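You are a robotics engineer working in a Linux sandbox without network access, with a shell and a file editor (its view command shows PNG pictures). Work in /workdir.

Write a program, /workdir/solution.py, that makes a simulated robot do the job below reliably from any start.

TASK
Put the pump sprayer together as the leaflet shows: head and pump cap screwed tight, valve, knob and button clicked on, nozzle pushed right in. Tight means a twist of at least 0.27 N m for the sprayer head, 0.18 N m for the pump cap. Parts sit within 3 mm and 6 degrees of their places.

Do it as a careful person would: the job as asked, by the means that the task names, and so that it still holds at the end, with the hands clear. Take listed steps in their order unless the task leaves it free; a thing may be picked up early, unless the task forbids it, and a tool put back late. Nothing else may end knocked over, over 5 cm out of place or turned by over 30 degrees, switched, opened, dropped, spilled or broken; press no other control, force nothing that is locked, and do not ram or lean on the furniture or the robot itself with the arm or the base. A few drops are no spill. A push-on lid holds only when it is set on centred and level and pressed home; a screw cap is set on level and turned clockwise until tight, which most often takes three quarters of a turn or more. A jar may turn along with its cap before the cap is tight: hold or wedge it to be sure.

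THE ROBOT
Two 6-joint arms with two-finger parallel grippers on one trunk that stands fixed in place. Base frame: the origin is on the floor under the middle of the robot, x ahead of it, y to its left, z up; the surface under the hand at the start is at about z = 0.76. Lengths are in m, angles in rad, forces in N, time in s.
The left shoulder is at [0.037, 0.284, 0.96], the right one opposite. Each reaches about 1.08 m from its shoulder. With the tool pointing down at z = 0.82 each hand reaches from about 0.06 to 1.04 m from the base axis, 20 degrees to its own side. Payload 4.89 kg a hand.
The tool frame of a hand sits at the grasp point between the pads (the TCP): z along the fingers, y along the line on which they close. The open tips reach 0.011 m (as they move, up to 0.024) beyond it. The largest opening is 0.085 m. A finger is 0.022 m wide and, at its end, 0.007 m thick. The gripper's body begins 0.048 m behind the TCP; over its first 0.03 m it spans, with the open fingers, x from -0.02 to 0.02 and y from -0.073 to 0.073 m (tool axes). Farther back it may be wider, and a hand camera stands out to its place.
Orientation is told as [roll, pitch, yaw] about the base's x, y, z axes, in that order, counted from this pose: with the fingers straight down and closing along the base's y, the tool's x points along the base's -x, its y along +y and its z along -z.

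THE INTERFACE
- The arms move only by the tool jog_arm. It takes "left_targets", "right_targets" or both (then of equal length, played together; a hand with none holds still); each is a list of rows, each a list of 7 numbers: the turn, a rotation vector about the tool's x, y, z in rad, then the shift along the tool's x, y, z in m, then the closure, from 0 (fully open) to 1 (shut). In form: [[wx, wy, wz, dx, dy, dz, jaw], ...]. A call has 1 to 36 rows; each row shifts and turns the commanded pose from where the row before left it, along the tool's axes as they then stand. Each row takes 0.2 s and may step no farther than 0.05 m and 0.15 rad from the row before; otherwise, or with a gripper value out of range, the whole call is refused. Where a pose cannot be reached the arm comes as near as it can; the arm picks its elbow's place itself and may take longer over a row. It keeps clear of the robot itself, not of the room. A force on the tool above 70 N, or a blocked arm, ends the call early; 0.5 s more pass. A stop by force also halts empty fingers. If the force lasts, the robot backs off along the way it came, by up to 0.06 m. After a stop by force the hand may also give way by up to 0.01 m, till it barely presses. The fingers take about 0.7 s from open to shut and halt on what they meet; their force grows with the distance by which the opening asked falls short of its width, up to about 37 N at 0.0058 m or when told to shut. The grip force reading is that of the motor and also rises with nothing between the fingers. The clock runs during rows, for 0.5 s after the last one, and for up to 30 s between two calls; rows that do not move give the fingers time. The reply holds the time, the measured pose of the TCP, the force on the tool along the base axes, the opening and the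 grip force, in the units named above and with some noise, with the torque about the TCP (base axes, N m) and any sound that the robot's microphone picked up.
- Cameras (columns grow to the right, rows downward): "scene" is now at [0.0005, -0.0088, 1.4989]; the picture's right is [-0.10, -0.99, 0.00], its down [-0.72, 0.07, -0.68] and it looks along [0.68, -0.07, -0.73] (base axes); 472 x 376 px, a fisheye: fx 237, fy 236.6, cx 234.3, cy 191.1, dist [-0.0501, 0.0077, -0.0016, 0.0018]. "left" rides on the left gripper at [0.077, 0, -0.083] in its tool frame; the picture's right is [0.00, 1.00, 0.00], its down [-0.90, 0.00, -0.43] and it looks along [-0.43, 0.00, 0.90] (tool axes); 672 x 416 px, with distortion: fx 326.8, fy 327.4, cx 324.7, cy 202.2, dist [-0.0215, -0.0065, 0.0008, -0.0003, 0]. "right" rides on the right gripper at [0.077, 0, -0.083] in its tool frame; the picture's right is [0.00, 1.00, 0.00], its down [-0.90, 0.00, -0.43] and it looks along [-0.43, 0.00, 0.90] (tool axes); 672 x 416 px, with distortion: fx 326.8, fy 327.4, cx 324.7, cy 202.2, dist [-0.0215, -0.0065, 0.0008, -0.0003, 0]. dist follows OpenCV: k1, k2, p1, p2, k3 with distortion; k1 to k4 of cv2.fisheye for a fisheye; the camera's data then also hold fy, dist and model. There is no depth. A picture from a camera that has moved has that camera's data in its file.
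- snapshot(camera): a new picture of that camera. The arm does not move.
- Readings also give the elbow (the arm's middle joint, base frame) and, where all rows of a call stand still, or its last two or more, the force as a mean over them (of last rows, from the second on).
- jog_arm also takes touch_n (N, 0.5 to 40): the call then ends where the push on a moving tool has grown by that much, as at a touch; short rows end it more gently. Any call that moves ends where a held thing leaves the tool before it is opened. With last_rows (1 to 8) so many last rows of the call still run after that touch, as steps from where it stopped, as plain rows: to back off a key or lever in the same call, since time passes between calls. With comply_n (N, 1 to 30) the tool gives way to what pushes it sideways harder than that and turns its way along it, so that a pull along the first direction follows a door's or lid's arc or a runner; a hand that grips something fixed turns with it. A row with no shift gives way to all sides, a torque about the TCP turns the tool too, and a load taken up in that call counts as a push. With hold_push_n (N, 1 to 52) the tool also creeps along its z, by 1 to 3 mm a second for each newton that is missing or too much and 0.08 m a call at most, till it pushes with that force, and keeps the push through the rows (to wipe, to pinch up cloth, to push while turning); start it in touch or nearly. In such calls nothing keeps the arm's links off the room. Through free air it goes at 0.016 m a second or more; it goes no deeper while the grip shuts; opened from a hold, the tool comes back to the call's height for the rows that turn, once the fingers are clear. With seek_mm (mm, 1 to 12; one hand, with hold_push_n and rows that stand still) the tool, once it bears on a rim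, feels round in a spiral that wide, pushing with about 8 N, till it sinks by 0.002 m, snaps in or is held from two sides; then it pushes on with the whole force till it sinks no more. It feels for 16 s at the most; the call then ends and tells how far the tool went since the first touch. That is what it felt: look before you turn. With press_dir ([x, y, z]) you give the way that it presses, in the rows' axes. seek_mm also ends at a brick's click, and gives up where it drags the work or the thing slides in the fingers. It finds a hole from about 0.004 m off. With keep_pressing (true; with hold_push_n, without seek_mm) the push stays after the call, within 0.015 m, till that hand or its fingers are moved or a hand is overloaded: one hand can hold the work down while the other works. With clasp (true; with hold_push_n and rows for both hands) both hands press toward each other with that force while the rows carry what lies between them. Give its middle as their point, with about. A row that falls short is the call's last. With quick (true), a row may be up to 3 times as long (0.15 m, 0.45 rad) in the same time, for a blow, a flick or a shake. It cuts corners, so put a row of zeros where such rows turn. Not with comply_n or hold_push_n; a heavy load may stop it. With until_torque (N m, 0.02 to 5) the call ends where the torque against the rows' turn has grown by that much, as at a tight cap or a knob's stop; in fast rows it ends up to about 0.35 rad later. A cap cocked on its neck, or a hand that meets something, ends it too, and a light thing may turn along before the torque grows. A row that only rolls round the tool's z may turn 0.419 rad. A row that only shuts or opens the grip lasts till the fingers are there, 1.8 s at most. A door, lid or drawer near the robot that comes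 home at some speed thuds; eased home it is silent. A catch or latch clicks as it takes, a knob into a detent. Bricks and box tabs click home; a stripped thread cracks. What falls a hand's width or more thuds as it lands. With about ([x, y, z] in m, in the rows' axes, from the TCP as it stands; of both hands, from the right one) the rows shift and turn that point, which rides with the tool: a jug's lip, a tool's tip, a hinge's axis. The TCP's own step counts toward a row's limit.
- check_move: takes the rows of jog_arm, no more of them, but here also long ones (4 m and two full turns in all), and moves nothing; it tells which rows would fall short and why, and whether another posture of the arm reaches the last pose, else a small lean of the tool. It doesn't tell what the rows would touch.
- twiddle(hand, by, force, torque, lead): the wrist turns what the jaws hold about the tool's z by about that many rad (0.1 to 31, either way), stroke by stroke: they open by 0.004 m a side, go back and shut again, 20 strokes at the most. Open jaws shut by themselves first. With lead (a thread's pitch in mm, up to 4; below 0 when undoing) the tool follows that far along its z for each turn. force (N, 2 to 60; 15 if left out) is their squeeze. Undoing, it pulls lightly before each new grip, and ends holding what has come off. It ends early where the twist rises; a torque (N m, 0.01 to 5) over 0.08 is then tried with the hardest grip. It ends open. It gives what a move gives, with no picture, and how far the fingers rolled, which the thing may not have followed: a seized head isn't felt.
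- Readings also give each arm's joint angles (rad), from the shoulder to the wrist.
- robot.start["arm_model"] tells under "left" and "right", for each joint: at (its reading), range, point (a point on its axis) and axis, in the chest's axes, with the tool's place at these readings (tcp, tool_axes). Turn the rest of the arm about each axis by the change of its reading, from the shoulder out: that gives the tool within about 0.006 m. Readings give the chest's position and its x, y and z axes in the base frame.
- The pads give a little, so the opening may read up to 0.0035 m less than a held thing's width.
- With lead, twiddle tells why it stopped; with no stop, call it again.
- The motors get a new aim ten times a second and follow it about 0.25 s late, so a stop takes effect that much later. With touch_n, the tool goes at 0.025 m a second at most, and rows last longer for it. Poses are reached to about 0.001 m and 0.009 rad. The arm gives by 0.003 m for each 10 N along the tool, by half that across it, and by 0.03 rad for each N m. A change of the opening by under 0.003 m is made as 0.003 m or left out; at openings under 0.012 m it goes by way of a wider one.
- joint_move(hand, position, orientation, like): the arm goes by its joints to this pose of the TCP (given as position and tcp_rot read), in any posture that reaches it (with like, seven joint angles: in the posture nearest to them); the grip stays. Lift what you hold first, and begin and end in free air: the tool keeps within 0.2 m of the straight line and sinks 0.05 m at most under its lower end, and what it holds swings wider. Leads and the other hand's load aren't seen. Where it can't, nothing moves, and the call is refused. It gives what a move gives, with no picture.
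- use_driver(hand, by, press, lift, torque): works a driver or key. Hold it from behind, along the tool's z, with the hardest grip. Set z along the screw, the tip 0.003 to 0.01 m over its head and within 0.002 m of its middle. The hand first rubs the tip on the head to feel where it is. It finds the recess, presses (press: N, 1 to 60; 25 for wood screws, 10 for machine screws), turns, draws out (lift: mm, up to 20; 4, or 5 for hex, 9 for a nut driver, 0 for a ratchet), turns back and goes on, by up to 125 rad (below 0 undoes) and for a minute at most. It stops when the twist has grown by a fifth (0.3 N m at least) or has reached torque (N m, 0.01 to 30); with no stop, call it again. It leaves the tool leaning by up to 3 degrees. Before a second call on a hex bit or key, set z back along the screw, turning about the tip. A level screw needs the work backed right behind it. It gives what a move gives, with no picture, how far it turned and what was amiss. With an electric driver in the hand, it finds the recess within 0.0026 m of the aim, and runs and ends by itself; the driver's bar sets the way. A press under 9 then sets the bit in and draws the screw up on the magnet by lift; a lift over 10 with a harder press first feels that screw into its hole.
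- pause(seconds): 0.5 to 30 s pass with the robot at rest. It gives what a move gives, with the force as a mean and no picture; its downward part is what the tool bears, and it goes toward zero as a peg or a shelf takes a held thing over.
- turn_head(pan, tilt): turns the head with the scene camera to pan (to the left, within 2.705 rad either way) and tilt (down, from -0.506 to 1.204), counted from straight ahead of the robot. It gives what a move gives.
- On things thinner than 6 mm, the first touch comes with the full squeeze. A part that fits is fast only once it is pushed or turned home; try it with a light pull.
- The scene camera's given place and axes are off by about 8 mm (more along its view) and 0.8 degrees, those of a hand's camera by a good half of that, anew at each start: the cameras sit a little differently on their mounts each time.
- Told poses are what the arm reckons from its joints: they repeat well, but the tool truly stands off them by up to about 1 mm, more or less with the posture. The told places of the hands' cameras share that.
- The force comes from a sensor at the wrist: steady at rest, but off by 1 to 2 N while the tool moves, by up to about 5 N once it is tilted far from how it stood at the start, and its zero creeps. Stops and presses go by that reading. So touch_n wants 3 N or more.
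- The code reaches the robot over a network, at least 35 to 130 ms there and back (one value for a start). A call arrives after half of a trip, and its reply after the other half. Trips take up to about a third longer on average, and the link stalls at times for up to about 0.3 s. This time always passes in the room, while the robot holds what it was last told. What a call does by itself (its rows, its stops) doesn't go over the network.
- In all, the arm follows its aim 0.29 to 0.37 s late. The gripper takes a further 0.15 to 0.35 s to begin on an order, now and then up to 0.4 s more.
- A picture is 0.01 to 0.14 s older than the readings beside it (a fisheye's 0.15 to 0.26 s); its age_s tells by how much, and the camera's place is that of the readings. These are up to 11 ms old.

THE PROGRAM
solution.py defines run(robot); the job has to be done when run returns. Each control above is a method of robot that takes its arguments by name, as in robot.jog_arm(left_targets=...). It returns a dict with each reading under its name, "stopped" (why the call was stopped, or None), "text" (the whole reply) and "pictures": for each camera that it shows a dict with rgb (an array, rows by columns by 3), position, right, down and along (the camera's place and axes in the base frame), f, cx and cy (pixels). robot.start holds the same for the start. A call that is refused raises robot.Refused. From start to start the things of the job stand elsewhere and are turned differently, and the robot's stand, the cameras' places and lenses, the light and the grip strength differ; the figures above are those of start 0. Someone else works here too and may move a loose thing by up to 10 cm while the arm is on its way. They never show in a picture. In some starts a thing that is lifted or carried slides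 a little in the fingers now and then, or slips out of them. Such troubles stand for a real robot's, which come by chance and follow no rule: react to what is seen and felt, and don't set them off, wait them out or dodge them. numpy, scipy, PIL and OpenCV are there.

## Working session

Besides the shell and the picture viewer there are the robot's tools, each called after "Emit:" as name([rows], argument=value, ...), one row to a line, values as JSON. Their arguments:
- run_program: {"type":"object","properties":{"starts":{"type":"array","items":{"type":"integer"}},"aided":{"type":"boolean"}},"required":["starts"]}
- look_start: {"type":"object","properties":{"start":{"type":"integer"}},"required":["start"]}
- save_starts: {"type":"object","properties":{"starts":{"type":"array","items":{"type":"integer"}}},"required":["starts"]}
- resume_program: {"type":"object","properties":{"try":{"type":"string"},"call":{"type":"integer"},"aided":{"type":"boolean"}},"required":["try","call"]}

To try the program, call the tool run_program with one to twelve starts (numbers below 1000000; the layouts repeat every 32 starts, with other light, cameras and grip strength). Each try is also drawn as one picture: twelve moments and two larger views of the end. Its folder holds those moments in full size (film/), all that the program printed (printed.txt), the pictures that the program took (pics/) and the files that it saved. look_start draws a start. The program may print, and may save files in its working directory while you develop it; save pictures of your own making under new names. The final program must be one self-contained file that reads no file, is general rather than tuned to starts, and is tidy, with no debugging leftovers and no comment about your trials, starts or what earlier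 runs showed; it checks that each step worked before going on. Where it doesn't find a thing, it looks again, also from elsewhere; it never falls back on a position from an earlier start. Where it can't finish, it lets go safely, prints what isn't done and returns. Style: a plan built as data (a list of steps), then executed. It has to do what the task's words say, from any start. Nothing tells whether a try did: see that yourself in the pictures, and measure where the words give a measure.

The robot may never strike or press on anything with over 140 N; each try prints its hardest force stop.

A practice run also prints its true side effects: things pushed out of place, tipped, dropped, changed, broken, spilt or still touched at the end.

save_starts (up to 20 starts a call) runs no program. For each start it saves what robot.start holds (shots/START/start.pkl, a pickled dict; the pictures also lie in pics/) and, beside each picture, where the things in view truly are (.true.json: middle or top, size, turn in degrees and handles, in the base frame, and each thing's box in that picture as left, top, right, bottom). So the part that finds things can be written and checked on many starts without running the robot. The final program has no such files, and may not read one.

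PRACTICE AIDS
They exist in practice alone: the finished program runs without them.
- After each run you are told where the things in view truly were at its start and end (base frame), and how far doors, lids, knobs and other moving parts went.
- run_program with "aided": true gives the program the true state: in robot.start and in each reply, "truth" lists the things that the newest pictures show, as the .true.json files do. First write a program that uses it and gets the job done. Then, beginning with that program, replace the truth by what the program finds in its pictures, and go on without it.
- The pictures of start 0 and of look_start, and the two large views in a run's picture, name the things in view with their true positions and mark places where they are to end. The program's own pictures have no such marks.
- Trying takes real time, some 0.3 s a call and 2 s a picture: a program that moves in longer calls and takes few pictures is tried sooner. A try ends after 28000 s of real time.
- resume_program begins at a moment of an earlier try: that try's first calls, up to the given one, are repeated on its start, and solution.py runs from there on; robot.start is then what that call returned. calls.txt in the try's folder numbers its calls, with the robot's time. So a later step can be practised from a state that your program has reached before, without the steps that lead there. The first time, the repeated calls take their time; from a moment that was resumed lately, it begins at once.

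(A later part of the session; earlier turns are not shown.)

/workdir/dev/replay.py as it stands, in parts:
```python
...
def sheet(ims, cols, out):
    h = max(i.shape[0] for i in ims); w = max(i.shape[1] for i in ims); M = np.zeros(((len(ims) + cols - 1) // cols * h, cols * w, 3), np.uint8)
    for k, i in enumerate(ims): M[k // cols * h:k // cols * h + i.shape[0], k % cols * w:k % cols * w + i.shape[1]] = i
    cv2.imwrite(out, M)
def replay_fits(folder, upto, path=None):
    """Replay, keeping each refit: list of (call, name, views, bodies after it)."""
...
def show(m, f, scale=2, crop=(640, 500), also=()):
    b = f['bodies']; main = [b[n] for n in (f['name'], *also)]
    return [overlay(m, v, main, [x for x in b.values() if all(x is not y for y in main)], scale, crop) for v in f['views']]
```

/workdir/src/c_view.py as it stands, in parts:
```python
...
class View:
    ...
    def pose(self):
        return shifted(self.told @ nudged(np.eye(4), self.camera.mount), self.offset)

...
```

```bash
cd /workdir; cat src/c_view.py
```

```text
from b_models import *


# ---------------------------------------------------------------- pictures

FAR = 9.0
STUBBY = 0.05  # the outline of a part shorter than this tells little of how it is turned


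@dataclass
class Body:
    """A thing and where it is: in the base frame, or in the tool frame of the hand that holds it."""
    shape: Shape
    pose: np.ndarray
    colour: str = None
    hand: str = None
    gripped: np.ndarray = None  # its pose in the hand when the fingers closed

    def seen(self, view):
        """Its pose in the base frame when the picture was taken."""
        return view.tools[self.hand] @ self.pose if self.hand else self.pose


@dataclass
class Camera:
    """What has been learnt of a hand's camera: how it sits on its mount, and how it shows the board's colour."""
    mount: np.ndarray = field(default_factory=lambda: np.zeros(6))
    board_tint: np.ndarray = None


class View:
    """A picture of a hand's camera, with the robot's state at that time."""

    def __init__(self, picture, hand, camera, tools, robot_solids):
        self.hand, self.camera, self.tools = hand, camera, tools
        self.robot_solids = [s for s in robot_solids if np.linalg.norm(s.pose[:3, 3] - picture['position']) > 0.02]
        self.rgb = picture['rgb'].astype(np.float32)
        self.focal = np.array([picture['f'], picture['fy']])
        self.middle = np.array([picture['cx'], picture['cy']])
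        self.dist = np.asarray(picture['dist'], float)
        axes = np.column_stack([picture[k] for k in ('right', 'down', 'along')])
        self.told = frame(Rotation.from_matrix(axes).as_matrix(), picture['position'])
        self.offset = np.zeros(3)
        self.maps = {}

    @property
    def pose(self):
        return shifted(self.told @ nudged(np.eye(4), self.camera.mount), self.offset)

    def pixels(self, points):
        """Where points, given in the camera's axes, lie in the picture."""
        k1, k2, p1, p2, k3 = self.dist
        x, y = np.clip(points[:, :2] / np.maximum(points[:, 2:], 1e-4), -1.6, 1.6).T
        r = x * x + y * y
        radial = 1 + r * (k1 + r * (k2 + r * k3))
        bent = np.c_[x * radial + 2 * p1 * x * y + p2 * (r + 2 * x * x),
                     y * radial + p1 * (r + 2 * y * y) + 2 * p2 * x * y]
        return bent * self.focal + self.middle

    def project(self, points):
        points = np.asarray(points)
        return self.pixels(apply(inverse(self.pose), points.reshape(-1, 3))).reshape(*points.shape[:-1], 2)

    def covers(self, pixels, margin=0):
        return np.all((pixels > margin) & (pixels < np.array(self.rgb.shape[1::-1]) - 1 - margin), axis=-1)

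    def hiders(self, bodies):
        """All that may stand between the camera and a thing."""
        return Shape(self.robot_solids + [solid for body in bodies for solid in body.shape.at(body.seen(self))])

    def sees(self, points, hiders, short=2 * MM):
        eye = self.pose[:3, 3]
        free = hiders.cast(eye, unit(points - eye)) > np.linalg.norm(points - eye, axis=1) - short
        return free & self.covers(self.project(points), 3)

    def depths(self, bodies, step):
        """How far the known things are, at every step-th pixel."""
        grid = np.stack(np.meshgrid(*(np.arange(0.0, n, step) for n in self.rgb.shape[1::-1])), -1)
        lens = np.c_[np.diag(self.focal), self.middle]
        flat = cv2.undistortPoints(grid.reshape(-1, 1, 2), np.vstack([lens, Z]), self.dist)[:, 0]
        rays = unit(np.c_[flat, np.ones(len(flat))]) @ self.pose[:3, :3].T
        reach = np.minimum(self.hiders(bodies).cast(self.pose[:3, 3], rays, -1.5 * MM), FAR)
        return reach.reshape(grid.shape[:2]).astype(np.float32)

    def tint(self):
        """For each pixel: the logarithms of red over green, of blue over green, and of the brightness."""
        if 'tint' not in self.maps:
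            r, g, b = np.moveaxis(np.log(cv2.GaussianBlur(self.rgb, (0, 0), 0.8) + 6), 2, 0)
            self.maps['tint'] = np.dstack([r - g, b - g, (r + g + b) / 3])
        return self.maps['tint']

    def likeness(self, colour):
        """For each pixel, from 0 to 1, how much it looks like that colour."""
        if colour not in self.maps:
            margins = COLOURS[colour](*np.moveaxis(self.tint() - self.camera.board_tint, 2, 0))
            self.maps[colour] = np.clip(0.5 + np.min(margins, axis=0), 0, 1).astype(np.float32)
        return self.maps[colour]


# Each colour's bounds on the tint, counted from the board's: all are positive where it shows.
COLOURS = {
    'red': lambda red, blue, light: [3 * (red - 0.75), 3 * (blue + 0.8)],
    'yellow': lambda red, blue, light: [3 * (-0.68 - blue), 4 * (0.85 - red)],
    'blue': lambda red, blue, light: [5 * (blue - 0.26), 5 * (0.08 - red)],
    'grey': lambda red, blue, light: [12 * (red - 0.07), 8 * (0.36 - red), 14 * (blue + 0.02), 8 * (0.27 - blue),
                                      3 * (light + 0.75)],
    'black': lambda red, blue, light: [np.maximum(np.minimum(12 * (red - 0.06), 14 * (blue + 0.02)), 3 * (-1.2 - light)),
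                                       5 * (0.42 - red), 5 * (0.32 - blue), 1.5 * (0.15 - light)],
}


def sample(image, pixels):
    flat = pixels.reshape(len(pixels), -1, 2).astype(np.float32)
    values = cv2.remap(image, flat[..., 0], flat[..., 1], cv2.INTER_LINEAR, borderMode=cv2.BORDER_REPLICATE)
    return values.reshape(pixels.shape[:-1] + image.shape[2:])


# ---------------------------------------------------------------- fitting shapes to the edges in pictures

def outline(view, body, hiders):
    """The visible points of a body's outline: in its own frame, in the picture, and their outward normals there."""
    shape, pose, camera = body.shape, body.seen(view), view.pose
    to_camera, eye = inverse(camera) @ pose, apply(inverse(pose), camera[:3, 3])
    spacing = 4 * MM if shape.bound.max() > 0.04 and np.linalg.norm(eye) > 0.25 else 1.5 * MM
    index, spots, tangents = (np.concatenate(a) for a in zip(shape.creases(spacing), shape.limbs(eye, spacing)))
    points = shape.surface(index, spots)
    depth = np.linalg.norm(points - eye, axis=1)
    rays = (points - eye) / depth[:, None]
    across = np.cross(rays, shape.outer(index, tangents))
    keep = view.covers(view.pixels(apply(to_camera, points)), 5) & (np.linalg.norm(across, axis=1) > 0.25)
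    keep[keep] = shape.cast(eye, rays[keep], 0.12 * MM) > depth[keep] - 0.2 * MM
    index, points, depth, rays, across = (a[keep] for a in (index, points, depth, rays, unit(across) / view.focal[0]))
    plus, minus = (shape.cast(eye, unit(rays + s * across)) > depth + 12 * MM for s in (0.6, -0.6))
    across[minus] *= -1
    inner = shape.marked[index]
    keep = (plus != minus) | inner
    for s in (-3, 0, 3):
        beside = unit(rays[keep] + s * across[keep]) @ pose[:3, :3].T
        keep[keep] = hiders.cast(camera[:3, 3], beside, 0.3 * MM) > depth[keep] - MM
    points, rays, across = points[keep], rays[keep], across[keep] * depth[keep, None]
    pixels = view.pixels(apply(to_camera, points))
    along = unit(view.pixels(apply(to_camera, points + np.cross(rays, across))) - pixels)
    normals = np.c_[-along[:, 1], along[:, 0]]
    normals *= np.sign(np.sum(normals * (view.pixels(apply(to_camera, points + across)) - pixels), 1))[:, None]
    return points, pixels, normals, inner[keep]


def find_edges(view, colour, pixels, normals, inner, reach):
    """How far along its normal each point's edge lies in the picture, and how sure that is (0 to 1)."""
    steps = np.arange(-reach - 3, reach + 3.01, 0.5)
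    line = pixels[:, None] + steps[:, None] * normals[:, None]
    along = np.c_[-normals[:, 1], normals[:, 0]][:, None]
    profile = sum(sample(view.rgb, line + s * along) for s in (-1, 0, 1)) / 3
    slope = np.linalg.norm(profile[:, 7:-3] - profile[:, 3:-7], axis=2)
    sure = np.clip((slope - 4) / 25, 0, 1)
    if colour:
        like = sample(view.likeness(colour), line)
        sure *= np.where(inner[:, None], 0.7, np.clip(0.25 + 1.5 * (like[:, :-10] - like[:, 10:]), 0.02, 1))
    steps, rows = steps[5:-5], np.arange(len(pixels))
    worth, expected = sure * slope ** 0.3, np.zeros(len(pixels))
    if reach > 4:
        shifts = np.array(list(itertools.product(np.arange(-reach, reach + 1), repeat=2)))
        shifts = shifts[np.linalg.norm(shifts, axis=1) <= reach]
        votes = worth[rows, np.round((shifts @ normals.T - steps[0]) * 2).astype(int)].sum(1)
        expected = normals @ shifts[np.argmax(votes * (1 - 0.1 * np.linalg.norm(shifts, axis=1) / reach))]
    peaks = (slope[:, 1:-1] >= slope[:, :-2]) & (slope[:, 1:-1] > slope[:, 2:])
    worth = peaks * worth[:, 1:-1] * np.exp(-0.5 * ((steps[1:-1] - expected[:, None]) / (1 + 0.3 * reach)) ** 2)
    best = worth.argmax(1) + 1
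    before, top, after = (slope[rows, best + k] for k in (-1, 0, 1))
    offsets = steps[best] + 0.25 * (before - after) / np.minimum(before - 2 * top + after, -1e-6)
    return np.clip(offsets, -reach - 1, reach + 1), sure[rows, best] * (worth.max(1) > 0)


@dataclass
class Match:
    """How well a body fits the pictures: the number of outline points in view, and the share that lie on edges."""
    count: int = 0
    hits: float = 0.0
    bonus: float = 0.0  # for how likely its pose is

    @property
    def share(self):
        return self.hits / (self.count + 5)

    @property
    def score(self):
        return self.share + self.bonus


def fit(views, free, others, reaches, slack=0.1 * MM, calibrate=False, focus=None):
    """Move the free bodies until their outlines lie on the pictures' edges, and tell how well each does.

    `free` lists each body with the doubt about its pose.
    Each picture may stand off its told place by about `slack`; with `calibrate` the cameras' mounts are fitted too.
    Edges count the less, the farther they are from the point `focus`.
    """
    bodies = [body for body, _ in free]
    cameras = list({view.hand: view.camera for view in views}.items()) if calibrate else []
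    first_view, first_mount = 6 * len(free), 6 * len(free) + 3 * len(views)
    prior = np.linalg.inv(block_diag(*[d for _, d in free], slack ** 2 * np.eye(3 * len(views)),
                                     *[doubt(0.008, 5 * MM)] * len(cameras)))
    starts = [body.pose for body in bodies]
    for view in views:
        view.offset = np.zeros(3)
    for reach in reaches:
        edges = []
        for (v, view), (b, body) in itertools.product(enumerate(views), enumerate(bodies)):
            riding = body.hand == view.hand
            kept, view.offset = view.offset, view.offset * (not riding)
            hiders = view.hiders([other for other in (*bodies, *others) if other is not body])
            points, pixels, normals, inner = outline(view, body, hiders)
            camera, view.offset = view.pose, kept
            if len(points) < 6:
                continue
            offset, sure = find_edges(view, body.colour, pixels, normals, inner, reach)
            local = apply(inverse(camera) @ body.seen(view), points)
            pull = np.column_stack([np.sum((view.pixels(local + 1e-5 * axis) - pixels) * normals, 1) * 1e5
                                    for axis in (X, Y, Z)])
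            outer = pull @ camera[:3, :3].T
            own = outer @ view.tools[body.hand][:3, :3] if body.hand else outer
            slope = np.zeros((len(points), len(prior)))
            slope[:, 6 * b:6 * b + 6] = np.c_[np.cross(points @ body.pose[:3, :3].T, own), own]
            slope[:, first_view + 3 * v:first_view + 3 * v + 3] = -outer * (not riding)
            for c, (hand, _) in enumerate(cameras):
                if hand == view.hand:
                    slope[:, first_mount + 6 * c:first_mount + 6 * c + 6] = -np.c_[np.cross(local, pull), pull]
            edges.append((slope, offset, sure, apply(body.seen(view), points), np.full(len(sure), b)))
        if not edges:
            return [Match() for _ in bodies]
        slope, offset, sure, spot, owner = (np.concatenate(column) for column in zip(*edges))
        care = 1 if focus is None else 1 / (1 + np.sum((spot - focus) ** 2, 1) / 0.035 ** 2)
        state = np.concatenate([difference(body.pose, start) for body, start in zip(bodies, starts)]
                               + [view.offset for view in views] + [camera.mount for _, camera in cameras])
        step = np.zeros(len(prior))
        for scale in np.geomspace(1.5 * reach, max(0.9, 0.3 * reach), 6):
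            weight = care * sure / (1 + ((offset - slope @ step) / scale) ** 2) ** 2
            step = np.linalg.solve((slope.T * weight) @ slope + prior, (slope.T * weight) @ offset - prior @ state)
        for b, body in enumerate(bodies):
            body.pose = nudged(body.pose, step[6 * b:6 * b + 6])
        for v, view in enumerate(views):
            view.offset = view.offset + step[first_view + 3 * v:first_view + 3 * v + 3]
        for c, (_, camera) in enumerate(cameras):
            camera.mount = camera.mount + step[first_mount + 6 * c:first_mount + 6 * c + 6]
    hits = np.minimum(1, 2.5 * sure) * np.exp(-0.5 * ((offset - slope @ step) / 0.9) ** 2)
    return [Match(int(np.sum(owner == b)), float(hits[owner == b].sum())) for b in range(len(bodies))]


# ---------------------------------------------------------------- searching for a part

def colour_cloud(views, colour, others, low, high, cell):
    """For each cell of a box in space, how much the pictures that see it agree that it has the colour."""
    axes = [np.arange(a, b, cell) for a, b in zip(low, high)]
    grid = np.stack(np.meshgrid(*axes, indexing='ij'), -1).reshape(len(axes[0]), -1, 3)
    total, count = np.zeros((2, *grid.shape[:2]), np.float32)
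    for view in views:
        pixels = view.project(grid)
        depth, like = sample(view.depths(others, 4), pixels / 4), sample(view.likeness(colour), pixels)
        seen = view.covers(pixels) & (depth > np.linalg.norm(grid - view.pose[:3, 3], axis=2))
        trust = seen * np.where((depth < FAR - 1) & (like > 0.3), 0.15, 1)  # the colour may be of a known thing behind
        total += trust * like
        count += trust
    agreed = total / np.maximum(count, 1)
    return (agreed ** 2 * count / (count + 0.15 * len(views))).reshape([len(axis) for axis in axes])


def guesses(cloud, low, cell, shape, rests, random):
    """Poses in which a shape fills the cloud and has none of it round it, the best first.

    `rests` are the heights on which its lowest point may lie.
    """
    skin = scattered(shape.skin(cell), 200)
    near = (skin[:, None] + random.normal(0, 1.5 * cell, (len(skin), 60, 3))).reshape(-1, 3)
    gap = shape.distance(near)
    inside = scattered(near[gap < -0.4 * cell], 100)
    probes = np.vstack([inside, scattered(near[(gap > cell) & (gap < 2 * cell)], 100)])
    weights = np.repeat([1, -0.7], 100) / 100

    def worth(turns, origins):
        flat = 0
        for k, size in enumerate(cloud.shape):
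            along = (turns[:, k] @ probes.T + origins[:, k, None] - low[k]) / cell + 0.5
            flat = flat * size + np.clip(along.astype(np.int32), 0, size - 1)
        return cloud.ravel()[flat] @ weights

    chance = np.maximum(cloud - cv2.blur(cloud, (11, 11)).reshape(cloud.shape), 1e-4).ravel() ** 3
    cells = np.column_stack(np.unravel_index(random.choice(len(chance), 40000, p=chance / chance.sum()), cloud.shape))
    turns = Rotation.random(len(cells), rng=random).as_matrix()
    lowest = (turns[:, 2] @ skin.T).min(1)
    origins = low + cells * cell - np.einsum('nij,nj->ni', turns, random.choice(inside, len(cells)))
    origins[:, 2] = random.choice(rests, len(cells)) - lowest
    scores, middle, size = worth(turns, origins), skin.mean(0), np.linalg.norm(skin - skin.mean(0), axis=1).max()
    keep = np.argsort(-scores)[:400]
    turns, origins, scores = turns[keep], origins[keep], scores[keep]
    for stride in np.geomspace(2.5 * cell, 0.3 * cell, 90):
        tried = Rotation.from_rotvec(random.normal(0, stride / size, (len(keep), 3))).as_matrix() @ turns
        moved = origins + (turns - tried) @ middle + random.normal(0, stride / 2, origins.shape)
        new = np.where((tried[:, 2] @ skin.T).min(1) + moved[:, 2] > min(rests) - cell, worth(tried, moved), -1)
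        better = new > scores
        turns[better], origins[better], scores[better] = tried[better], moved[better], new[better]
    best = np.argsort(-scores)
    return [frame(turns[i], origins[i]) for i in best if scores[i] > max(0.12, 0.6 * scores[best[0]])]


def apart(shape, a, b):
    """How far two poses of a shape are from each other: the most by which the ends of its solids differ."""
    ends = np.vstack([shape.centre + s * shape.axes[:, :, 2] * shape.size[:, 2:] for s in (-1, 1)])
    return np.linalg.norm(apply(a, ends) - apply(b, ends), axis=1).max()


def search(views, shape, colour, others, low, high, rests, random):
    """Look for a part anywhere in a box: the best fitting body and its match, or None."""
    cell = np.clip(shape.length / 10, 2.5 * MM, 4 * MM)
    low, high = np.r_[low, min(rests) - cell], np.r_[high, max(rests) + min(shape.length, 0.1) + 3 * cell]
    tried = []
    for pose in guesses(colour_cloud(views, colour or 'black', others, low, high, cell), low, cell, shape, rests, random):
        for turned in variants(shape, pose):
            if len(tried) < 10 and all(apart(shape, turned, other) > 0.12 * shape.length for other in tried):
                tried.append(turned)
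    return best_fit(views, shape, colour, others, tried)


def variants(shape, pose):
    """The pose and others about the same middle that look alike: end for end or, for a stubby part, at rest."""
    axis = pose[:3, 2]
    goals = [axis, -axis]
    if shape.length < STUBBY:
        goals = [Z, -Z, axis] + [turn(Z * k * math.pi / 3) @ unit(axis * (1, 1, 0) + 1e-6 * X) for k in range(6)]
    return [aligned(pose, goal, shape.middle) for goal in goals]


def best_fit(views, shape, colour, others, tried):
    """The best fitting body from these first poses, with its match; a part is rather upright than upside down."""
    found = [(Body(shape, pose, colour), None) for pose in tried]
    for reaches, keep in (((6, 4, 3), 3), ((8, 4, 4, 3, 2, 2), 1)):
        found = [(body, fit(views, [(body, doubt(0.5, 0.02))], others, reaches, 0.01 * MM)[0]) for body, _ in found]
        found = sorted(found, key=lambda pair: -pair[1].share - 0.015 * pair[0].pose[2, 2])[:keep]
    return found[0] if found else (None, Match())
```

```bash
cd /workdir; cat dev/lg.sh dev/pics.py dev/replay.py; W=170 dev/lg.sh 030_start44 360 430
```

```text
#!/bin/bash
# lg.sh folder [from [to]] : the log without the fits
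awk -v a=${2:-0} -v b=${3:-99999} '$1+0>=a && $1+0<=b' runs/$1/log.txt | grep -v -e " refit " -e TRUTH -e '^ \[' | sed -e 's/stopped in row \([0-9]*\) (\w* hand): /R\1 /' -e 's/the force on the tool changed.*/touch/' -e 's/  */ /g' | cut -c1-${W:-200}
"""pics.py folder cols scale call..."""
import sys; sys.path.insert(0,'/workdir/dev')
from replay import *
rec = records('/workdir/runs/' + sys.argv[1]); ims = []
want = [i for a in sys.argv[4:] for i in (range(int(a.split('-')[0]), int(a.split('-')[-1]) + 1))]
for i in want:
    if i < len(rec) and rec[i][0] == 'snapshot':
        im = cv2.resize(list(decode(rec[i][2])['pictures'].values())[0]['rgb'][..., ::-1].copy(), None, fx=float(sys.argv[3]), fy=float(sys.argv[3]), interpolation=cv2.INTER_AREA)
        cv2.putText(im, str(i), (3, 14), 0, .5, (0, 255, 255), 1); ims.append(im)
sheet(ims, int(sys.argv[2]), '/tmp/o.png')
"""Replay a recorded try offline: job, link = replay(folder, upto) ; the code comes from the try's own copy or solution.py"""
import sys, pickle, cv2, numpy as np, importlib.util, glob, os
np.set_printoptions(precision=1, suppress=True, linewidth=220)
class Stop(BaseException): pass
def records(folder):
    f = open(folder + '/rec.pkl', 'rb'); out = []
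    while True:
        try: out.append(pickle.load(f))
        except Exception: return out
def decode(r):
    r = dict(r); r['pictures'] = {c: dict(p, rgb=cv2.imdecode(p['rgb'], 1)) for c, p in r['pictures'].items()}; return r
class Link:
    class Refused(Exception): pass
    def __init__(s, folder, upto):
        s.rec = records(folder); s.start = decode(s.rec[0][2]); s.n = 0; s.upto = upto; s.clock = 0
    def __getattr__(s, name):
        def call(**k):
            if s.n >= s.upto or s.n + 1 >= len(s.rec): raise Stop
            n, kk, r = s.rec[s.n + 1]
            if n != name or set(k) != set(kk): print('DIVERGED at', s.n, name, n, list(k), list(kk)); raise Stop
            s.n += 1; s.clock = r.get('clock', s.clock); return decode(r)
        return call
def module(path):
    spec = importlib.util.spec_from_file_location('sol', path); m = importlib.util.module_from_spec(spec); sys.modules['sol'] = m; spec.loader.exec_module(m); return m
def replay(folder, upto, path=None, quiet=True):
    own = glob.glob(folder + '/*.py')
    m = module(path or (own[0] if own else '/workdir/solution.py')); link = Link(folder, upto); jobs = []
    def note(*w):
        if w[0] == '=====': jobs.append(w[2]); w = w[:2]
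        if not quiet: print(link.n, *w)
    m.note = note
    try: m.plain_run(link)
    except Stop: pass
    return m, jobs[0] if jobs else None, link
def overlay(m, view, bodies, others=(), scale=2, crop=None):
    im = cv2.resize(view.rgb[..., ::-1].astype(np.uint8), None, fx=scale, fy=scale, interpolation=cv2.INTER_CUBIC); allpx = []
    for k, b in enumerate(bodies):
        px = m.outline(view, b, view.hiders([o for o in (*bodies, *others) if o is not b]))[1]
        if k == 0: allpx = px
        for p in px:
            q = np.round((p + .5) * scale - .5).astype(int); im[q[1], q[0]] = (255, 0, 255) if b.colour in ('blue', 'black', None, 'grey') else (255, 255, 0)
    if crop:
        c = ((allpx.min(0) + allpx.max(0)) / 2 if len(allpx) else np.zeros(2)) * scale; h = np.array(crop) // 2
        c = np.clip(c, h, np.array(im.shape[1::-1]) - h).astype(int); im = im[c[1] - h[1]:c[1] + h[1], c[0] - h[0]:c[0] + h[0]]
    return im
def sheet(ims, cols, out):
    h = max(i.shape[0] for i in ims); w = max(i.shape[1] for i in ims); M = np.zeros(((len(ims) + cols - 1) // cols * h, cols * w, 3), np.uint8)
    for k, i in enumerate(ims): M[k // cols * h:k // cols * h + i.shape[0], k % cols * w:k % cols * w + i.shape[1]] = i
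    cv2.imwrite(out, M)
def replay_fits(folder, upto, path=None):
    """Replay, keeping each refit: list of (call, name, views, bodies after it)."""
    import copy
    own = glob.glob(folder + '/*.py'); m = module(path or own[0]); link = Link(folder, upto); fits = []; jobs = []
    plain = m.Finder.refit
    def refit(self, views, name, trials, *a, **k):
        before = {n: copy.copy(b) for n, b in self.bodies.items()}
        r = plain(self, views, name, trials, *a, **k)
        fits.append(dict(call=link.n, name=name, views=[copy.copy(v) for v in views], before=before, bodies={n: copy.copy(b) for n, b in self.bodies.items()}, share=r.share, args=(trials, a, k))); return r
    m.Finder.refit = refit
    m.note = lambda *w: jobs.append(w[2]) if w[0] == '=====' else None
    try: m.plain_run(link)
    except Stop: pass
    return m, jobs[0] if jobs else None, fits
def show(m, f, scale=2, crop=(640, 500), also=()):
    b = f['bodies']; main = [b[n] for n in (f['name'], *also)]
    return [overlay(m, v, main, [x for x in b.values() if all(x is not y for y in main)], scale, crop) for v in f['views']]
 363 874 gripped button gap 18.7 [-0.1 -0. 0.2] [ 0.2 -0.7 -0.5] [-0.4 1.4 0.1] None
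 365 877 in hand button [ 0.5 -1. -0. 0.1 -0.1 0.4] 0.85
 366 881 TROUBLE button the left arm did not arrive: R5 the held thing left the tool; the commanded pose is now the measured one | stopped in row 5 (left hand): the held 
 389 928 search button 0.90/527 [0. 0. 1. 0.6 0.2 0.8]
 394 945 lies button [640.4 225.3 770.2] tilt 1.4
 394 945 grasp button left w 19+18 slant 0 lean 1 cost 1.36 short 0 1
 398 958 gripped button gap 18.7 [-0. -0.1 -0.2] [ 0.4 0.3 -0.2] [-0.7 1. 0.5] None
 400 960 in hand button [-0.5 -0.8 0. 0.1 -0.2 0.5] 0.78
 402 968 in hand button [ 0.3 -0.5 0. -0.1 0.1 0.5] 0.78
 408 978 measure button [ 1.7 5.8 -0. 0.3 -0.1 -0. ] [ 2.8 0.4 1.1 -0.5 -0.3 -0.8]
 410 982 set on button [9.7 0.3 0.2] goal 3.3 [-0.6 1.4 1.1] R2 touch
 411 1000 seek head pan, tilt: [-0.141, 0.906] None
 412 1001 set on button [9.7 2.9 0.1] goal 3.3 [-1. 0.9 1.2] R2 touch
 413 1018 seek head pan, tilt: [-0.141, 0.906] None
 414 1019 set on button [9.4 4.2 0.3] goal 3.3 [-1.2 1.1 0.9] R3 touch
 414 1019 TROUBLE button the button does not go on | R3 touch
 416 1021 in hand button [ 2.4 5. -0. -0. 0.1 0.4] 0.77
 418 1023 in hand button [ 1.9 4.6 -0. -0.1 0. 0.6] 0.78
 420 1024 in hand button [ 1.8 4.6 -0. -0.2 0.1 0.7] 0.78
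 426 1030 measure button [ -1.7 -10.9 0. 0.4 -0.1 -0.6] [-1.7 1.8 12.1 0.7 -0.2 -0.1]
 428 1035 set on button [10. 0.2 0.1] goal 3.3 [-1. 1. 1.6] R3 touch
 429 1052 seek head pan, tilt: [-0.141, 0.906] None
 430 1053 set on button [9.7 4.5 0.5] goal 3.3 [-1. 1.4 1.4] R3 touch
```

```bash
cd /workdir; cat > /tmp/v1.py <<'E'
import sys; sys.path.insert(0,'/workdir/dev')
from replay import *
import pickle
m, job, fits = replay_fits('/workdir/runs/030_start44', 398)
ims=[]
fs=[f for f in fits if f['name']=='button']
for f in fs: print(f['call'], len(f['views']), '%.2f'%f['share'], f['bodies']['button'].pose[:3,3]*1e3, f['bodies']['button'].pose[2,2])
early=[f for f in fs if f['call']<363 and len(f['views'])>=2][-1]
late=[f for f in fs if f['call']>=394][-1]
for f in (early, late):
    ims += show(m, f, 5, (330,330))[:3]
sheet(ims, 3, '/tmp/o.png')
E
timeout 570 python /tmp/v1.py
```

```text
click the valve on: the fingers did not close on the valve
click the button on: the left arm did not arrive: stopped in row 5 (left hand): the held thing left the tool; the commanded pose is now the measured one
59 10 0.89 [670.9 242.2 768.7] 0.9994771649420991
359 2 0.86 [671.1 242.6 768.7] 0.9996528645088303
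359 2 0.87 [671.1 242.6 768.7] 0.9996185765353391
359 2 0.87 [671.2 242.6 768.7] 0.9998057622071157
359 2 0.87 [671.4 242.6 768.4] 0.9999999913610419
361 1 0.87 [671.3 242.5 768.6] 0.9999574072298929
361 3 0.89 [671.4 242.6 768.6] 0.9999974652947452
365 1 0.85 [-0.1 -0.1 26. ] -0.9999819593628991
394 2 0.86 [640.5 225.3 770.2] 0.9996801030289184
394 2 0.86 [640.4 225.3 770.2] 0.9996956273029959
394 2 0.86 [640.4 225.3 770.2] 0.9996986424171792
394 2 0.87 [640.4 225.3 770.2] 0.9996950833871059
396 1 0.90 [640.7 225.1 769.5] 0.9996238436079014
396 3 0.90 [640.4 225.3 770. ] 0.9996739469085651
```

View /tmp/o.png

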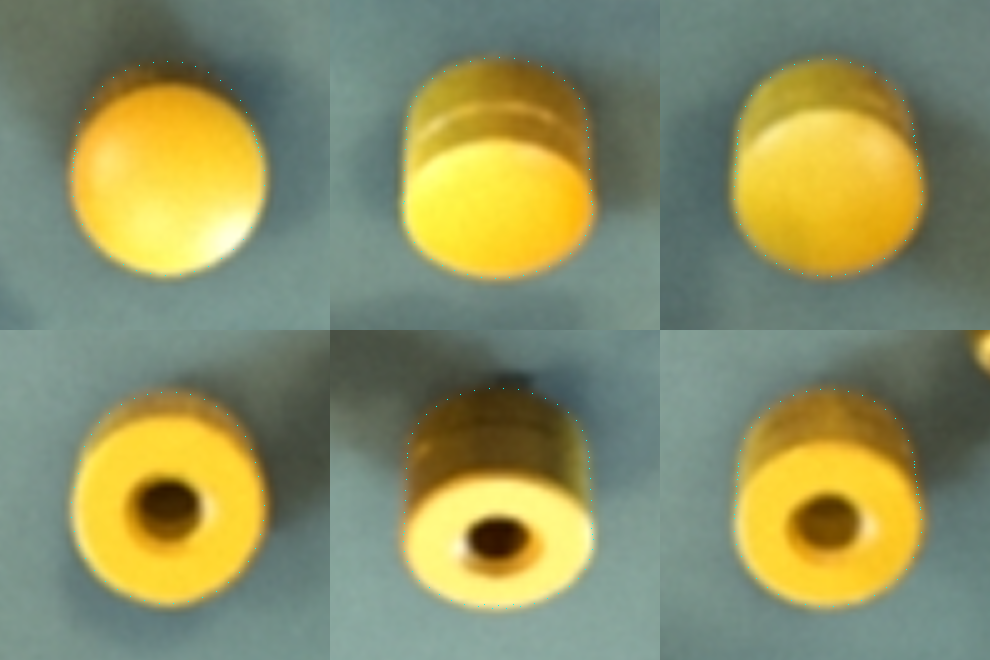

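```bash
cd /workdir; cat dev/t_fetch.py; cat dev/t_plan.py | head -50; grep -E "^ *(359|389|394) " runs/030_start44/log.txt | cut -c1-250; cat src/e_bench.py
```

```text
from t_plan import *
import h_hand
class Done(Exception): pass
def sim(s, names):
    b=bench_of(s); out=[f'{s}']; t0=time.time()
    h_hand.note=lambda *w: None
    def look(part): return []
    def pick(part,g,views):
        body=b.bodies[part.name]; own=inverse(body.pose)@g.tool
        out.append(f'{part.name[:3]} {g.hand[0]} w{g.width*1e3:.0f}+{(g.opening-g.width)*1e3:.0f} b{np.degrees(np.arccos(np.clip(-own[2,2],-1,1))):.0f} l{np.degrees(np.arccos(-g.tool[2,2])):.0f} c{g.cost:.1f}'); b.g=g
    def lay(part,goals):
        g=b.g; body=b.bodies[part.name]; body.pose=Planner(b,part,body.pose).placing(g.hand,inverse(body.pose)@g.tool,g.width,goals[0])[0]; out.append('>')
    b.look_closely=look; b.pick=pick; b.lay_down=lay; b.is_well_held=lambda p: True
    for st in PLAN:
        p=PARTS[st.part]
        if st.part in names:
            out.append('|')
            try:
                b.fetch(p)
                if p.start_yaw is not None and len(b.g.goal.poses)>1: out.append('ANYYAW')
            except Trouble as e: out.append('FAIL')
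        b.bodies[p.name].pose=b.seat_of(p); b.mounted.add(p.name)
    print(*out,'%.0fs'%(time.time()-t0),flush=True)
for s in sys.argv[2:]: sim(int(s), sys.argv[1].split(','))
from t_find import *
from i_job import *
class L: pass
N={'sprayer head':'head','pump knob':'knob','thumb button':'button','relief valve':'valve','pump cap':'cap','pump barrel':'barrel'}
def bench_of(s):
    views,board,tank,T=calibrated(s); l=L(); l.start=load(s)[3]
    b=Job(Robot(l)); F=pickle.load(open(f'/tmp/found{s}.pkl','rb'))
    b.bodies.update(board=board,tank=tank,room=Body(ROOM,board.pose),leaflet=Body(LEAFLET,F['leaflet']),rod=Body(ROD,board.pose@ROD_PLACE),nozzle=Body(NOZZLE,board.pose@NOZZLE_PLACE,'yellow'))
    for k,n in N.items(): b.bodies[n]=Body(PARTS[n].shape,F[k],PARTS[n].colour)
    return b
def tell(b,n,g,pl):
    own=inverse(b.bodies[n].pose)@g.tool
    return f'{g.hand[0]} w{g.width*1e3:.0f}+{(g.opening-g.width)*1e3:.0f} b{np.degrees(np.arccos(np.clip(-own[2,2],-1,1))):.0f} c{pl.cost:.1f}{" s%.0f"%(pl.short*1e3) if n=="barrel" else ""}{" X" if len(g.after)>1 else ""} '
if __name__=='__main__':
  for s in ([int(a) for a in sys.argv[1:]] or sorted(FILES)):
    b=bench_of(s); line=f'{s} '; t0=time.time()
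    for st in PLAN:
        n=st.part; p=PARTS[n]; t=time.time(); pl=Planner(b,p,b.bodies[n].pose)
        for k,goal in enumerate(b.seatings(p)):
            g=pl.choose(goal)
            if g: break
        line+=f'| {n[:3]}{k or ""} '+(tell(b,n,g,pl) if g else f'NONE {time.time()-t:.0f}s ')
        if not g:
            t=time.time(); goals=list(b.resting_places(p,True)); pl=Planner(b,p,b.bodies[n].pose); g=next(filter(None,(pl.choose(x) for x in goals)),None)
            line+=f'[{[len(x.poses) for x in goals]} '+(tell(b,n,g,pl) if g else 'NONE')+f'{time.time()-t:.0f}s] '
        b.bodies[n].pose=b.seat_of(p); b.mounted.add(n)
    print(line,'%.0fs'%(time.time()-t0),flush=True)
 359  866   refit button 2 0.86+0.00/160
 359  866   refit button 2 0.87+0.06/160 0.86+0.02/158 0.73-0.02/174 0.87+0.02/160 0.64+0.00/156 0.54+0.00/145 0.46+0.00/134 0.58+0.00/177 0.48+0.00/144 0.49+0.00/174
 359  866   refit button 2 0.87+0.00/158
 359  866   refit button 2 0.87+0.05/168 0.87+0.00/160
 359  866  lies button [671.4 242.6 768.4] tilt 0.0
 359  866  grasp button left w 19+18 slant 0 lean 0 cost 1.55 short 0 1
 389  928   refit nozzle 10 0.75+0.00/756
 389  928  search button 0.90/527 [0.  0.  1.  0.6 0.2 0.8]
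 394  945   refit button 2 0.86+0.00/159
 394  945   refit button 2 0.86+0.06/159 0.86+0.02/159 0.84-0.02/172 0.87+0.02/159 0.44+0.00/158 0.53+0.00/160 0.44+0.00/180 0.40+0.00/170 0.43+0.00/169 0.44+0.00/138
 394  945   refit button 2 0.86+0.00/159
 394  945   refit button 2 0.79-0.04/166 0.87+0.00/159
 394  945  lies button [640.4 225.3 770.2] tilt 1.4
 394  945  grasp button left w 19+18 slant 0 lean 1 cost 1.36 short 0 1
from d_arm import *


# ---------------------------------------------------------------- the bench

SIDE = {'left': 1, 'right': -1}
OTHER = {'left': 'right', 'right': 'left'}

# Survey pictures of each hand: (x, y) looked at on its half of the board, distance, tilt of the view, its bearing.
SURVEY = (((0, 0.22), 0.36, 0.0, 0.0), ((0.02, 0.14), 0.33, 0.75, 0.0), ((0, 0.16), 0.33, 0.45, -1.5),
          ((0.03, 0.2), 0.36, 0.2, 2.6), ((0, 0.2), 0.34, 0.2, 1.3))
WIDER_SURVEY = (((0, 0.42), 0.38, 0.1, 0.0), ((0, 0.4), 0.36, 0.6, 0.8), ((0.2, 0.3), 0.42, 0.4, 0.0),
                ((0.18, 0.08), 0.4, 0.35, -1.0), ((-0.06, 0.05), 0.33, 0.5, -0.6), ((0.1, 0.04), 0.36, 0.5, -2.0))


def viewpoint(target, distance, tilt, bearing):
    """The tool pose whose camera sees the target clear of the fingers, `tilt` off the vertical, toward `bearing`."""
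    axes = level(bearing, 0.3 - tilt)
    way = turn(Z * bearing) @ (X * math.sin(tilt) - Z * math.cos(tilt))
    return frame(axes, target - distance * way - axes @ CAMERA[:3, 3])


def find_board(views):
    """The board's pose, roughly: where a rectangle of its size is most surely greener than what is round it."""
    cell, half = 4 * MM, np.array([0.125, 0.38])
    grid = np.stack(np.meshgrid(np.arange(0.25, 1.15, cell), np.arange(-0.8, 0.8, cell), [BOARD_HEIGHT],
                                indexing='ij'), -1)[:, :, 0]
    found = []
    for yaw in np.radians(np.arange(-12, 13, 2)):
        points, steps = (grid - grid.mean((0, 1))) @ turn(Z * yaw).T + grid.mean((0, 1)), 0
        for view in views:
            pixels = view.project(points)
            red = np.where(view.covers(pixels), sample(view.tint(), pixels)[..., 0], np.nan)
            steps = steps + np.nan_to_num(np.clip([np.roll(red, -2, k) - np.roll(red, 2, k) for k in (0, 1)], -0.2, 0.2))
        n = np.round(half / cell).astype(int)
        long, short = cv2.blur(steps[0], (2 * n[1], 1)), cv2.blur(steps[1], (1, 2 * n[0]))
        score = (np.roll(long, -n[0], 0) - np.roll(long, n[0], 0) + np.roll(short, -n[1], 1) - np.roll(short, n[1], 1))
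        found.append((score.max(), frame(turn(Z * yaw), points[np.unravel_index(score.argmax(), score.shape)])))
    return max(found, key=lambda pair: pair[0])[1]


class Bench:
    """What is known of the bench and the things on it, and the moves that keep clear of them."""

    def __init__(self, robot):
        self.robot, self.bodies, self.random = robot, {}, np.random.default_rng(0)
        self.steadying = None  # the hand that holds the sprayer still
        self.pace = 0.2        # the speed through free air in m/s; it falls once the arm has met something there

    def known(self, *without):
        return [body for name, body in self.bodies.items() if name not in without]

    def pose_of(self, name):
        body = self.bodies[name]
        return self.robot.tool(body.hand) @ body.pose if body.hand else body.pose

    def obstacles(self, without=()):
        """The solids of all that is not in a hand."""
        if 'board' not in self.bodies:
            return box((300, 1500), (-900, 900), (700, 940)) + box((850, 1500), (-900, 900), (940, 1040))
        board = self.bodies['board'].pose
        solids = GROUND.at(board)
        for name, body in self.bodies.items():
            if name not in without and not body.hand:
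                solids += (EASEL if name == 'leaflet' else body.shape).at(body.pose)
        return solids

    def space(self, hand, gap=None, without=(), load=None, alone=False):
        """The free space of an arm; `alone` takes the other arm to be parked."""
        robot, other = self.robot, OTHER[hand]
        held = [body for body in self.bodies.values() if body.hand == hand]
        if load is None:
            load = np.vstack([apply(body.pose, body.shape.hull[::2]) for body in held] + [np.zeros((0, 3))])
        other_solids = robot.arms[other].solids(self.parking(other), FULL_GAP) if alone else robot.solids(other)
        other_solids += [solid for body in self.bodies.values() if body.hand == other and not alone
                         for solid in body.shape.at(robot.tool(other) @ body.pose)]
        if gap is None:
            gap = max(robot.gap(hand), (1 - robot.closures[hand]) * FULL_GAP)
        return Space(robot.arms[hand], self.obstacles(without), other_solids, gap, load)

    @staticmethod
    def parking(hand):
        return frame(level(), (0.38, 0.42 * SIDE[hand], 1.12))

    def is_free(self, hand):
        """Whether the hand holds nothing, so that it may be sent away."""
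        return hand != self.steadying and all(body.hand != hand for body in self.bodies.values())

    def park(self, hand):
        if np.linalg.norm(difference(self.robot.tool(hand), self.parking(hand))) > 0.02:
            self.travel(hand, self.parking(hand), make_way=False)

    def make_way(self, hand, tools, clearance):
        """Park the other arm, if it is free to go and would leave less than that clearance to these tool poses."""
        robot, other = self.robot, OTHER[hand]
        if self.is_free(other) and Space(robot.arms[hand], [], robot.solids(other), FULL_GAP).room(tools).min() < clearance:
            self.park(other)

    def travel(self, hand, goal, make_way=True):
        """Go to a pose through free air, parking the other arm if it is in the way."""
        stops = None
        if make_way and self.is_free(OTHER[hand]):
            self.make_way(hand, goal[None], 0.012)
            space = self.space(hand)
            stops = space.room(goal[None])[0] > -2 * MM and space.detour(self.robot.aims[hand], goal, 0.015)
            if not stops:
                self.park(OTHER[hand])
        stops = stops or self.space(hand).route(self.robot.aims[hand], goal)
        if stops is None:
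            raise Trouble(f'no free way for the {hand} arm')
        stopped = self.robot.glide(hand, stops, self.pace)
        if not stopped and np.linalg.norm(difference(self.robot.tool(hand), goal)[3:]) > 3 * MM:
            stopped = self.robot.glide(hand, [goal], self.pace / 2)
        if stopped and 'left the tool' not in stopped:
            self.pace = 0.04
        if stopped or np.linalg.norm(difference(self.robot.tool(hand), goal)[3:]) > 5 * MM:
            raise Trouble(f'the {hand} arm did not arrive: {stopped}')

    def move(self, hand, stops, speed=0.08, **options):
        """Go straight through way points that are known to be free of things. Tells why it was stopped, if it was."""
        arm, start = self.robot.arms[hand], self.robot.aims[hand]
        self.make_way(hand, np.vstack([arm.between(a, b) for a, b in zip([start] + stops, stops)]), -0.005)
        return self.robot.glide(hand, stops, speed, **options)

    def back_out(self, hand):
        """Take an empty hand out from among the things, by the straight way that has most room."""
        space, tool = self.space(hand), self.robot.aims[hand]
        if space.room(tool[None])[0] < 0.015:
            ends = [shifted(tool, length * way) for length in (0.055, 0.03)
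                    for way in (-tool[:3, 2], unit(Z - tool[:3, 2]), Z)]
            rooms = [space.room(space.arm.between(tool, end, 0.006)[1:]) for end in ends]
            scores = [min(room.min(), 2 * MM) + 0.05 * room[-1] - 0.1 * MM * k for k, room in enumerate(rooms)]
            self.move(hand, [ends[int(np.argmax(scores))]])

    def look_from(self, hand, goals):
        """A picture from the first of these poses that is free, or None."""
        goals = np.array(goals)
        self.robot.order_gap(hand, FULL_GAP)
        for goal in goals[self.space(hand, alone=True).room(goals) > 0.012]:
            self.travel(hand, goal)
            return self.robot.picture(hand)
        return None

    def observe(self, hand, points, subjects, views, tilts, distances=(0.17, 0.21, 0.26)):
        """One more picture of the points, from where it adds most to these views; None if there is no such place.

        The bodies named in `subjects` are not counted as standing in the way.
        """
        robot, target, other = self.robot, points.mean(0), OTHER[hand]
        alone, now = self.is_free(other), {h: robot.tool(h) for h in HANDS}
        robot.order_gap(hand, FULL_GAP)
        goals = np.array([viewpoint(target, *where) for where in
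                          itertools.product(distances, tilts, np.radians(np.arange(-180, 180, 15)))])
        for view in views:
            goals = goals[unit(goals[:, :3] @ CAMERA[:, 3] - target) @ unit(view.pose[:3, 3] - target) < 0.94]
        angles, spare, _ = robot.arms[hand].posture(goals)
        here = robot.arms[hand].posture(now[hand][None])[0][0]
        hiders = Shape([solid for body in self.known(*subjects) for solid in
                        body.shape.at(now[body.hand] @ body.pose if body.hand else body.pose)]
                       + ([] if alone else robot.solids(other)))

        def telling(eye):
            way, distance = unit(target - eye), np.linalg.norm(target - eye)
            free = np.mean(hiders.cast(eye, unit(points - eye)) > np.linalg.norm(points - eye, axis=1) - MM)
            return (np.eye(3) - np.outer(way, way)) * (free * 0.2 / distance) ** 2

        known = 0.08 * np.eye(3) + sum(telling(view.pose[:3, 3]) for view in views)
        gains = [np.linalg.slogdet(known + telling(apply(goal, CAMERA[:3, 3])))[1] - 0.12 * np.abs(angle - here).sum()
                 - 0.15 * angle[2] ** 2 if left > 0.12 else -math.inf for goal, angle, left in zip(goals, angles, spare)]
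        space, tries = self.space(hand, alone=alone), 6
        for k in np.argsort(gains)[::-1]:
            if gains[k] == -math.inf or not tries:
                break
            if space.room(goals[k:k + 1])[0] > 0.01:
                tries -= 1
                if space.detour(robot.aims[hand], goals[k], 0.015 if tries > 2 else 0.006):
                    self.travel(hand, goals[k])
                    return robot.picture(hand)
        return None

    def survey(self):
        """Find the board, the tank and the leaflet, and learn how the cameras sit. Returns the pictures."""
        views = [self.look_from(hand, [frame(level(), (0.56, 0.24 * SIDE[hand], 1.17))]) for hand in HANDS]
        pose = find_board(views)
        board, tank = Body(BOARD, pose), Body(TANK, pose @ TANK_PLACE)
        self.bodies.update(board=board, tank=tank, room=Body(ROOM, pose), leaflet=Body(LEAFLET, pose @ place(125, -360, -8)))
        views += self.scan(SURVEY)
        self.calibrate(views)
        return views

    def scan(self, places):
        """Pictures of the bench, each hand taking those of its own half."""
        views, board = [], self.bodies['board'].pose
        for hand in HANDS:
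            self.park(OTHER[hand])
            for (x, y), distance, tilt, bearing in places:
                target = apply(board, (x, y * SIDE[hand], 0))
                views.append(self.look_from(hand, [
                    viewpoint(target, distance + more, tilt * less, bearing * SIDE[hand] * less)
                    for less in (1, 0.8, 0.6, 0.4) for more in (0, 0.03, 0.06)]))
        return [view for view in views if view]

    def calibrate(self, views):
        board, tank = self.bodies['board'], self.bodies['tank']
        flat = doubt((0.002, 0.002, 0.03), (0.01, 0.01, 0.5 * MM))
        fit(views, [(board, flat)], [tank], (20, 14, 10), slack=3 * MM)
        tank.pose = board.pose @ TANK_PLACE
        matches = fit(views, [(board, flat), (tank, doubt((0.001, 0.001, 0.02), (3 * MM, 3 * MM, 0.5 * MM)))], [],
                      (12, 8, 5, 3, 2, 2), slack=0.3 * MM, calibrate=True)
        if min(match.share for match in matches) < 0.55:
            raise Trouble('the board and the tank do not look as expected')
        self.bodies['room'].pose = board.pose
        spots = apply(board.pose, self.random.uniform((-0.12, -0.37, MM), (0.12, 0.37, MM), (600, 3)))
        for hand, camera in self.robot.cameras.items():
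            camera.board_tint = np.median(np.vstack([
                sample(view.tint(), view.project(spots))[view.sees(spots, view.hiders([board, tank]))]
                for view in views if view.hand == hand]), axis=0)
        leaflets = [Body(LEAFLET, board.pose @ place(x, -360, -8)) for x in range(135, 216, 16)]
        shares = [fit(views, [(leaflet, doubt((0.003, 0.003, 0.1), (0.02, 0.02, MM)))], self.known('leaflet'),
                      (14, 10, 6, 4, 2), 0.01 * MM)[0].share for leaflet in leaflets]
        if max(shares) > 0.5:
            self.bodies['leaflet'] = leaflets[int(np.argmax(shares))]
```

```bash
cd /workdir; cat dev/build.py dev/hook.py; grep -h "TROUBLE" runs/0{27,28,29,30}_*/log.txt | cut -c1-150 | sed -e 's/^ *[0-9]* *[0-9]* *TROUBLE //' -e 's/|.*//' -e 's/row [0-9]*/row/' | sort | uniq -c | sort -rn
```

```text
"""build.py final|dev : write /workdir/solution.py"""
import glob,re,sys
dev=sys.argv[1]=='dev'
out=['"""Puts the pump sprayer together, step by step as its leaflet shows.\n\nThe parts are found by fitting their shapes to the edges in the hand cameras\' pictures. Each step of PLAN\nfetches a part, lines it up with its seat, fastens it and checks it; after a trouble it is looked for again.\n"""\n']
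for f in sorted(glob.glob('/workdir/src/[a-z]_*.py')):
    s=open(f).read()
    s=re.sub(r'^from [a-z]_\w+ import \*\n','',s)
    if not dev: s=''.join(l for l in s.splitlines(True) if not l.rstrip().endswith('#DEV'))
    out.append(s)
s=re.sub(r'\n{4,}','\n\n\n',''.join(out))
if dev: s+='\n\n'+open('/workdir/dev/hook.py').read()
open(sys.argv[2] if len(sys.argv)>2 else '/workdir/solution.py','w').write(s)
# ---- dev hook: log file, record, call limit
import pickle, time, traceback
np.set_printoptions(precision=1, suppress=True, linewidth=250)
class Rec:
    def __init__(s, link, most=1800):
        s._l = link; s.start = link.start; s.Refused = link.Refused; s.n = 0; s.most = most; s.f = open('rec.pkl', 'wb'); s.truth = {}; s.clock = 0
        s.t0 = time.time(); s.dump('start', {}, link.start)
    def dump(s, name, k, r):
        r = dict(r); r['pictures'] = {c: dict(p, rgb=cv2.imencode('.png', np.asarray(p['rgb']))[1]) for c, p in r.get('pictures', {}).items() if name != 'jog_arm'}
        pickle.dump((name, k, r), s.f); s.f.flush()
    def __getattr__(s, name):
        if name.startswith('_'): raise AttributeError(name)
        def call(**k):
            if s.n > s.most or time.time() - s.t0 > 3000: raise SystemError('too many calls')
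            r = getattr(s._l, name)(**k); s.n += 1; s.dump(name, k, r); s.clock = r.get('clock', s.clock)
            for t in r.get('truth', []): s.truth[t['name']] = t
            return r
        return call
LINK = LOG = None
def note(*words):
    if words[0] == '=====':
        job = words[2]; words = words[:2]; link = job.robot.link; job.robot.link = None
        if isinstance(link, Rec): open(f'ck_{link.n}.txt', 'w').write(words[1])
        job.robot.link = link
    print('%4d %4.0f' % (LINK.n, LINK.clock), *words, file=LOG, flush=True)
plain_run = run
def run(robot):
    global LINK, LOG
    LINK, LOG = Rec(robot), open('log.txt', 'w')
    try:
        plain_run(LINK)
    except Exception:
        note(traceback.format_exc()); print(traceback.format_exc()[-400:])
    note('END real %.0f s cpu %.0f' % (time.time() - LINK.t0, time.process_time()))
    for t in LINK.truth.values(): note('TRUTH', t['name'], t.get('centre'), t.get('yaw'), t.get('tilt'))
     18 head the head does not go on 
     12 barrel the barrel has shifted in the fingers 
      4 button the button does not go on 
      2 head the left arm did not arrive: stopped in row (left hand): the force on the tool passed its limit at 86 N (the readings are fro
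      2 barrel the barrel did not come up with the hand 
      1 valve the valve is not where it was 
      1 valve the fingers did not close on the valve 
      1 head the right arm did not arrive: stopped in row (right hand): the force on the tool passed its limit at 98 N (the readings are f
      1 head the right arm did not arrive: stopped in row (right hand): the force on the tool passed its limit at 97 N (the readings are f
      1 head the right arm did not arrive: stopped in row (right hand): the force on the tool passed its limit at 96 N (the readings are f
      1 head the right arm did not arrive: stopped in row (right hand): the force on the tool passed its limit at 96 N (the readings are 
      1 head the right arm did not arrive: stopped in row (right hand): the force on the tool passed its limit at 92 N (the readings are 
      1 head the right arm did not arrive: stopped in row (right hand): the force on the tool passed its limit at 81 N (the readings are f
      1 head the right arm did not arrive: stopped in row (right hand): the force on the tool passed its limit at 81 N (the readings are 
      1 head the right arm did not arrive: stopped in row (right hand): the force on the tool passed its limit at 130 N (the readings are 
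      1 head the right arm did not arrive: stopped in row (right hand): the force on the tool passed its limit at 110 N (the readings are 
      1 head the left arm did not arrive: stopped in row (left hand): the force on the tool passed its limit at 99 N (the readings are fro
      1 head the left arm did not arrive: stopped in row (left hand): the force on the tool passed its limit at 89 N (the readings are fro
      1 head the left arm did not arrive: stopped in row (left hand): the force on the tool passed its limit at 85 N (the readings are fr
      1 head the left arm did not arrive: stopped in row (left hand): the force on the tool passed its limit at 83 N (the readings are fr
      1 head the left arm did not arrive: stopped in row (left hand): the force on the tool passed its limit at 78 N (the readings are fro
      1 head the left arm did not arrive: stopped in row (left hand): the force on the tool passed its limit at 70 N (the readings are fro
      1 head the left arm did not arrive: stopped in row (left hand): the force on the tool passed its limit at 208 N (the readings are fr
      1 head the head did not come up with the hand 
      1 cap the cap is not where it was 
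      1 cap the cap has moved 
      1 button the right arm did not arrive: stopped in row (right hand): the held thing left the tool; the commanded pose is now the meas
      1 button the left arm did not arrive: stopped in row (left hand): the held thing left the tool; the commanded pose is now the measur
      1 button the button has moved 
      1 button the button cannot be put on as it is held grep: runs/028_*/log.txt: No such file or directory
grep: runs/029_*/log.txt: No such file or directory
```

```bash
cd /workdir; for d in runs/0{27,28,29,30}_*; do grep -A400 -h "left the tool" $d/log.txt | grep -E "TROUBLE|search|lies" | head -4 | cut -c1-120 | sed "s|^|${d#runs/} |"; done
```

```text
027_start46   68  178 TROUBLE head the head did not come up with the hand | stopped in row 3 (right hand): the held thing left the t
027_start46   92  228  search head 0.76/2789 [ 0.1  0.4  0.9  0.8 -0.1  0.8]
027_start46   96  243  lies head [775.6 -81.1 781.7] tilt 24.5
027_start46  183  418  lies barrel [894.5 227.4 779.6] tilt 90.7
027_start52  169  396 TROUBLE barrel the barrel did not come up with the hand | stopped in row 3 (right hand): the held thing left t
027_start52  193  447  search barrel 0.83/1003 [-0.7  0.7  0.   0.5 -0.   0.8]
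027_start52  197  458  lies barrel [521.1 -46.8 784.1] tilt 87.4
027_start52  211  490 TROUBLE barrel the barrel has shifted in the fingers | None []
030_start40  169  404 TROUBLE barrel the barrel did not come up with the hand | stopped in row 5 (left hand): the held thing left th
030_start40  192  450  search barrel 0.72/869 [ 0.  -1.   0.   0.5 -0.1  0.8]
030_start40  196  461  lies barrel [519.4 -90.9 783.6] tilt 88.0
030_start40  224  529  lies rod [694.1 210.  767.7] tilt 0.4
030_start44  366  881 TROUBLE button the left arm did not arrive: stopped in row 5 (left hand): the held thing left the tool; the co
030_start44  389  928  search button 0.90/527 [0.  0.  1.  0.6 0.2 0.8]
030_start44  394  945  lies button [640.4 225.3 770.2] tilt 1.4
030_start44  414 1019 TROUBLE button the button does not go on | stopped in row 3 (left hand): the force on the tool changed by as mgrep: runs/028_start33/log.txt: No such file or directory
grep: runs/029_start33/log.txt: No such file or directory
```

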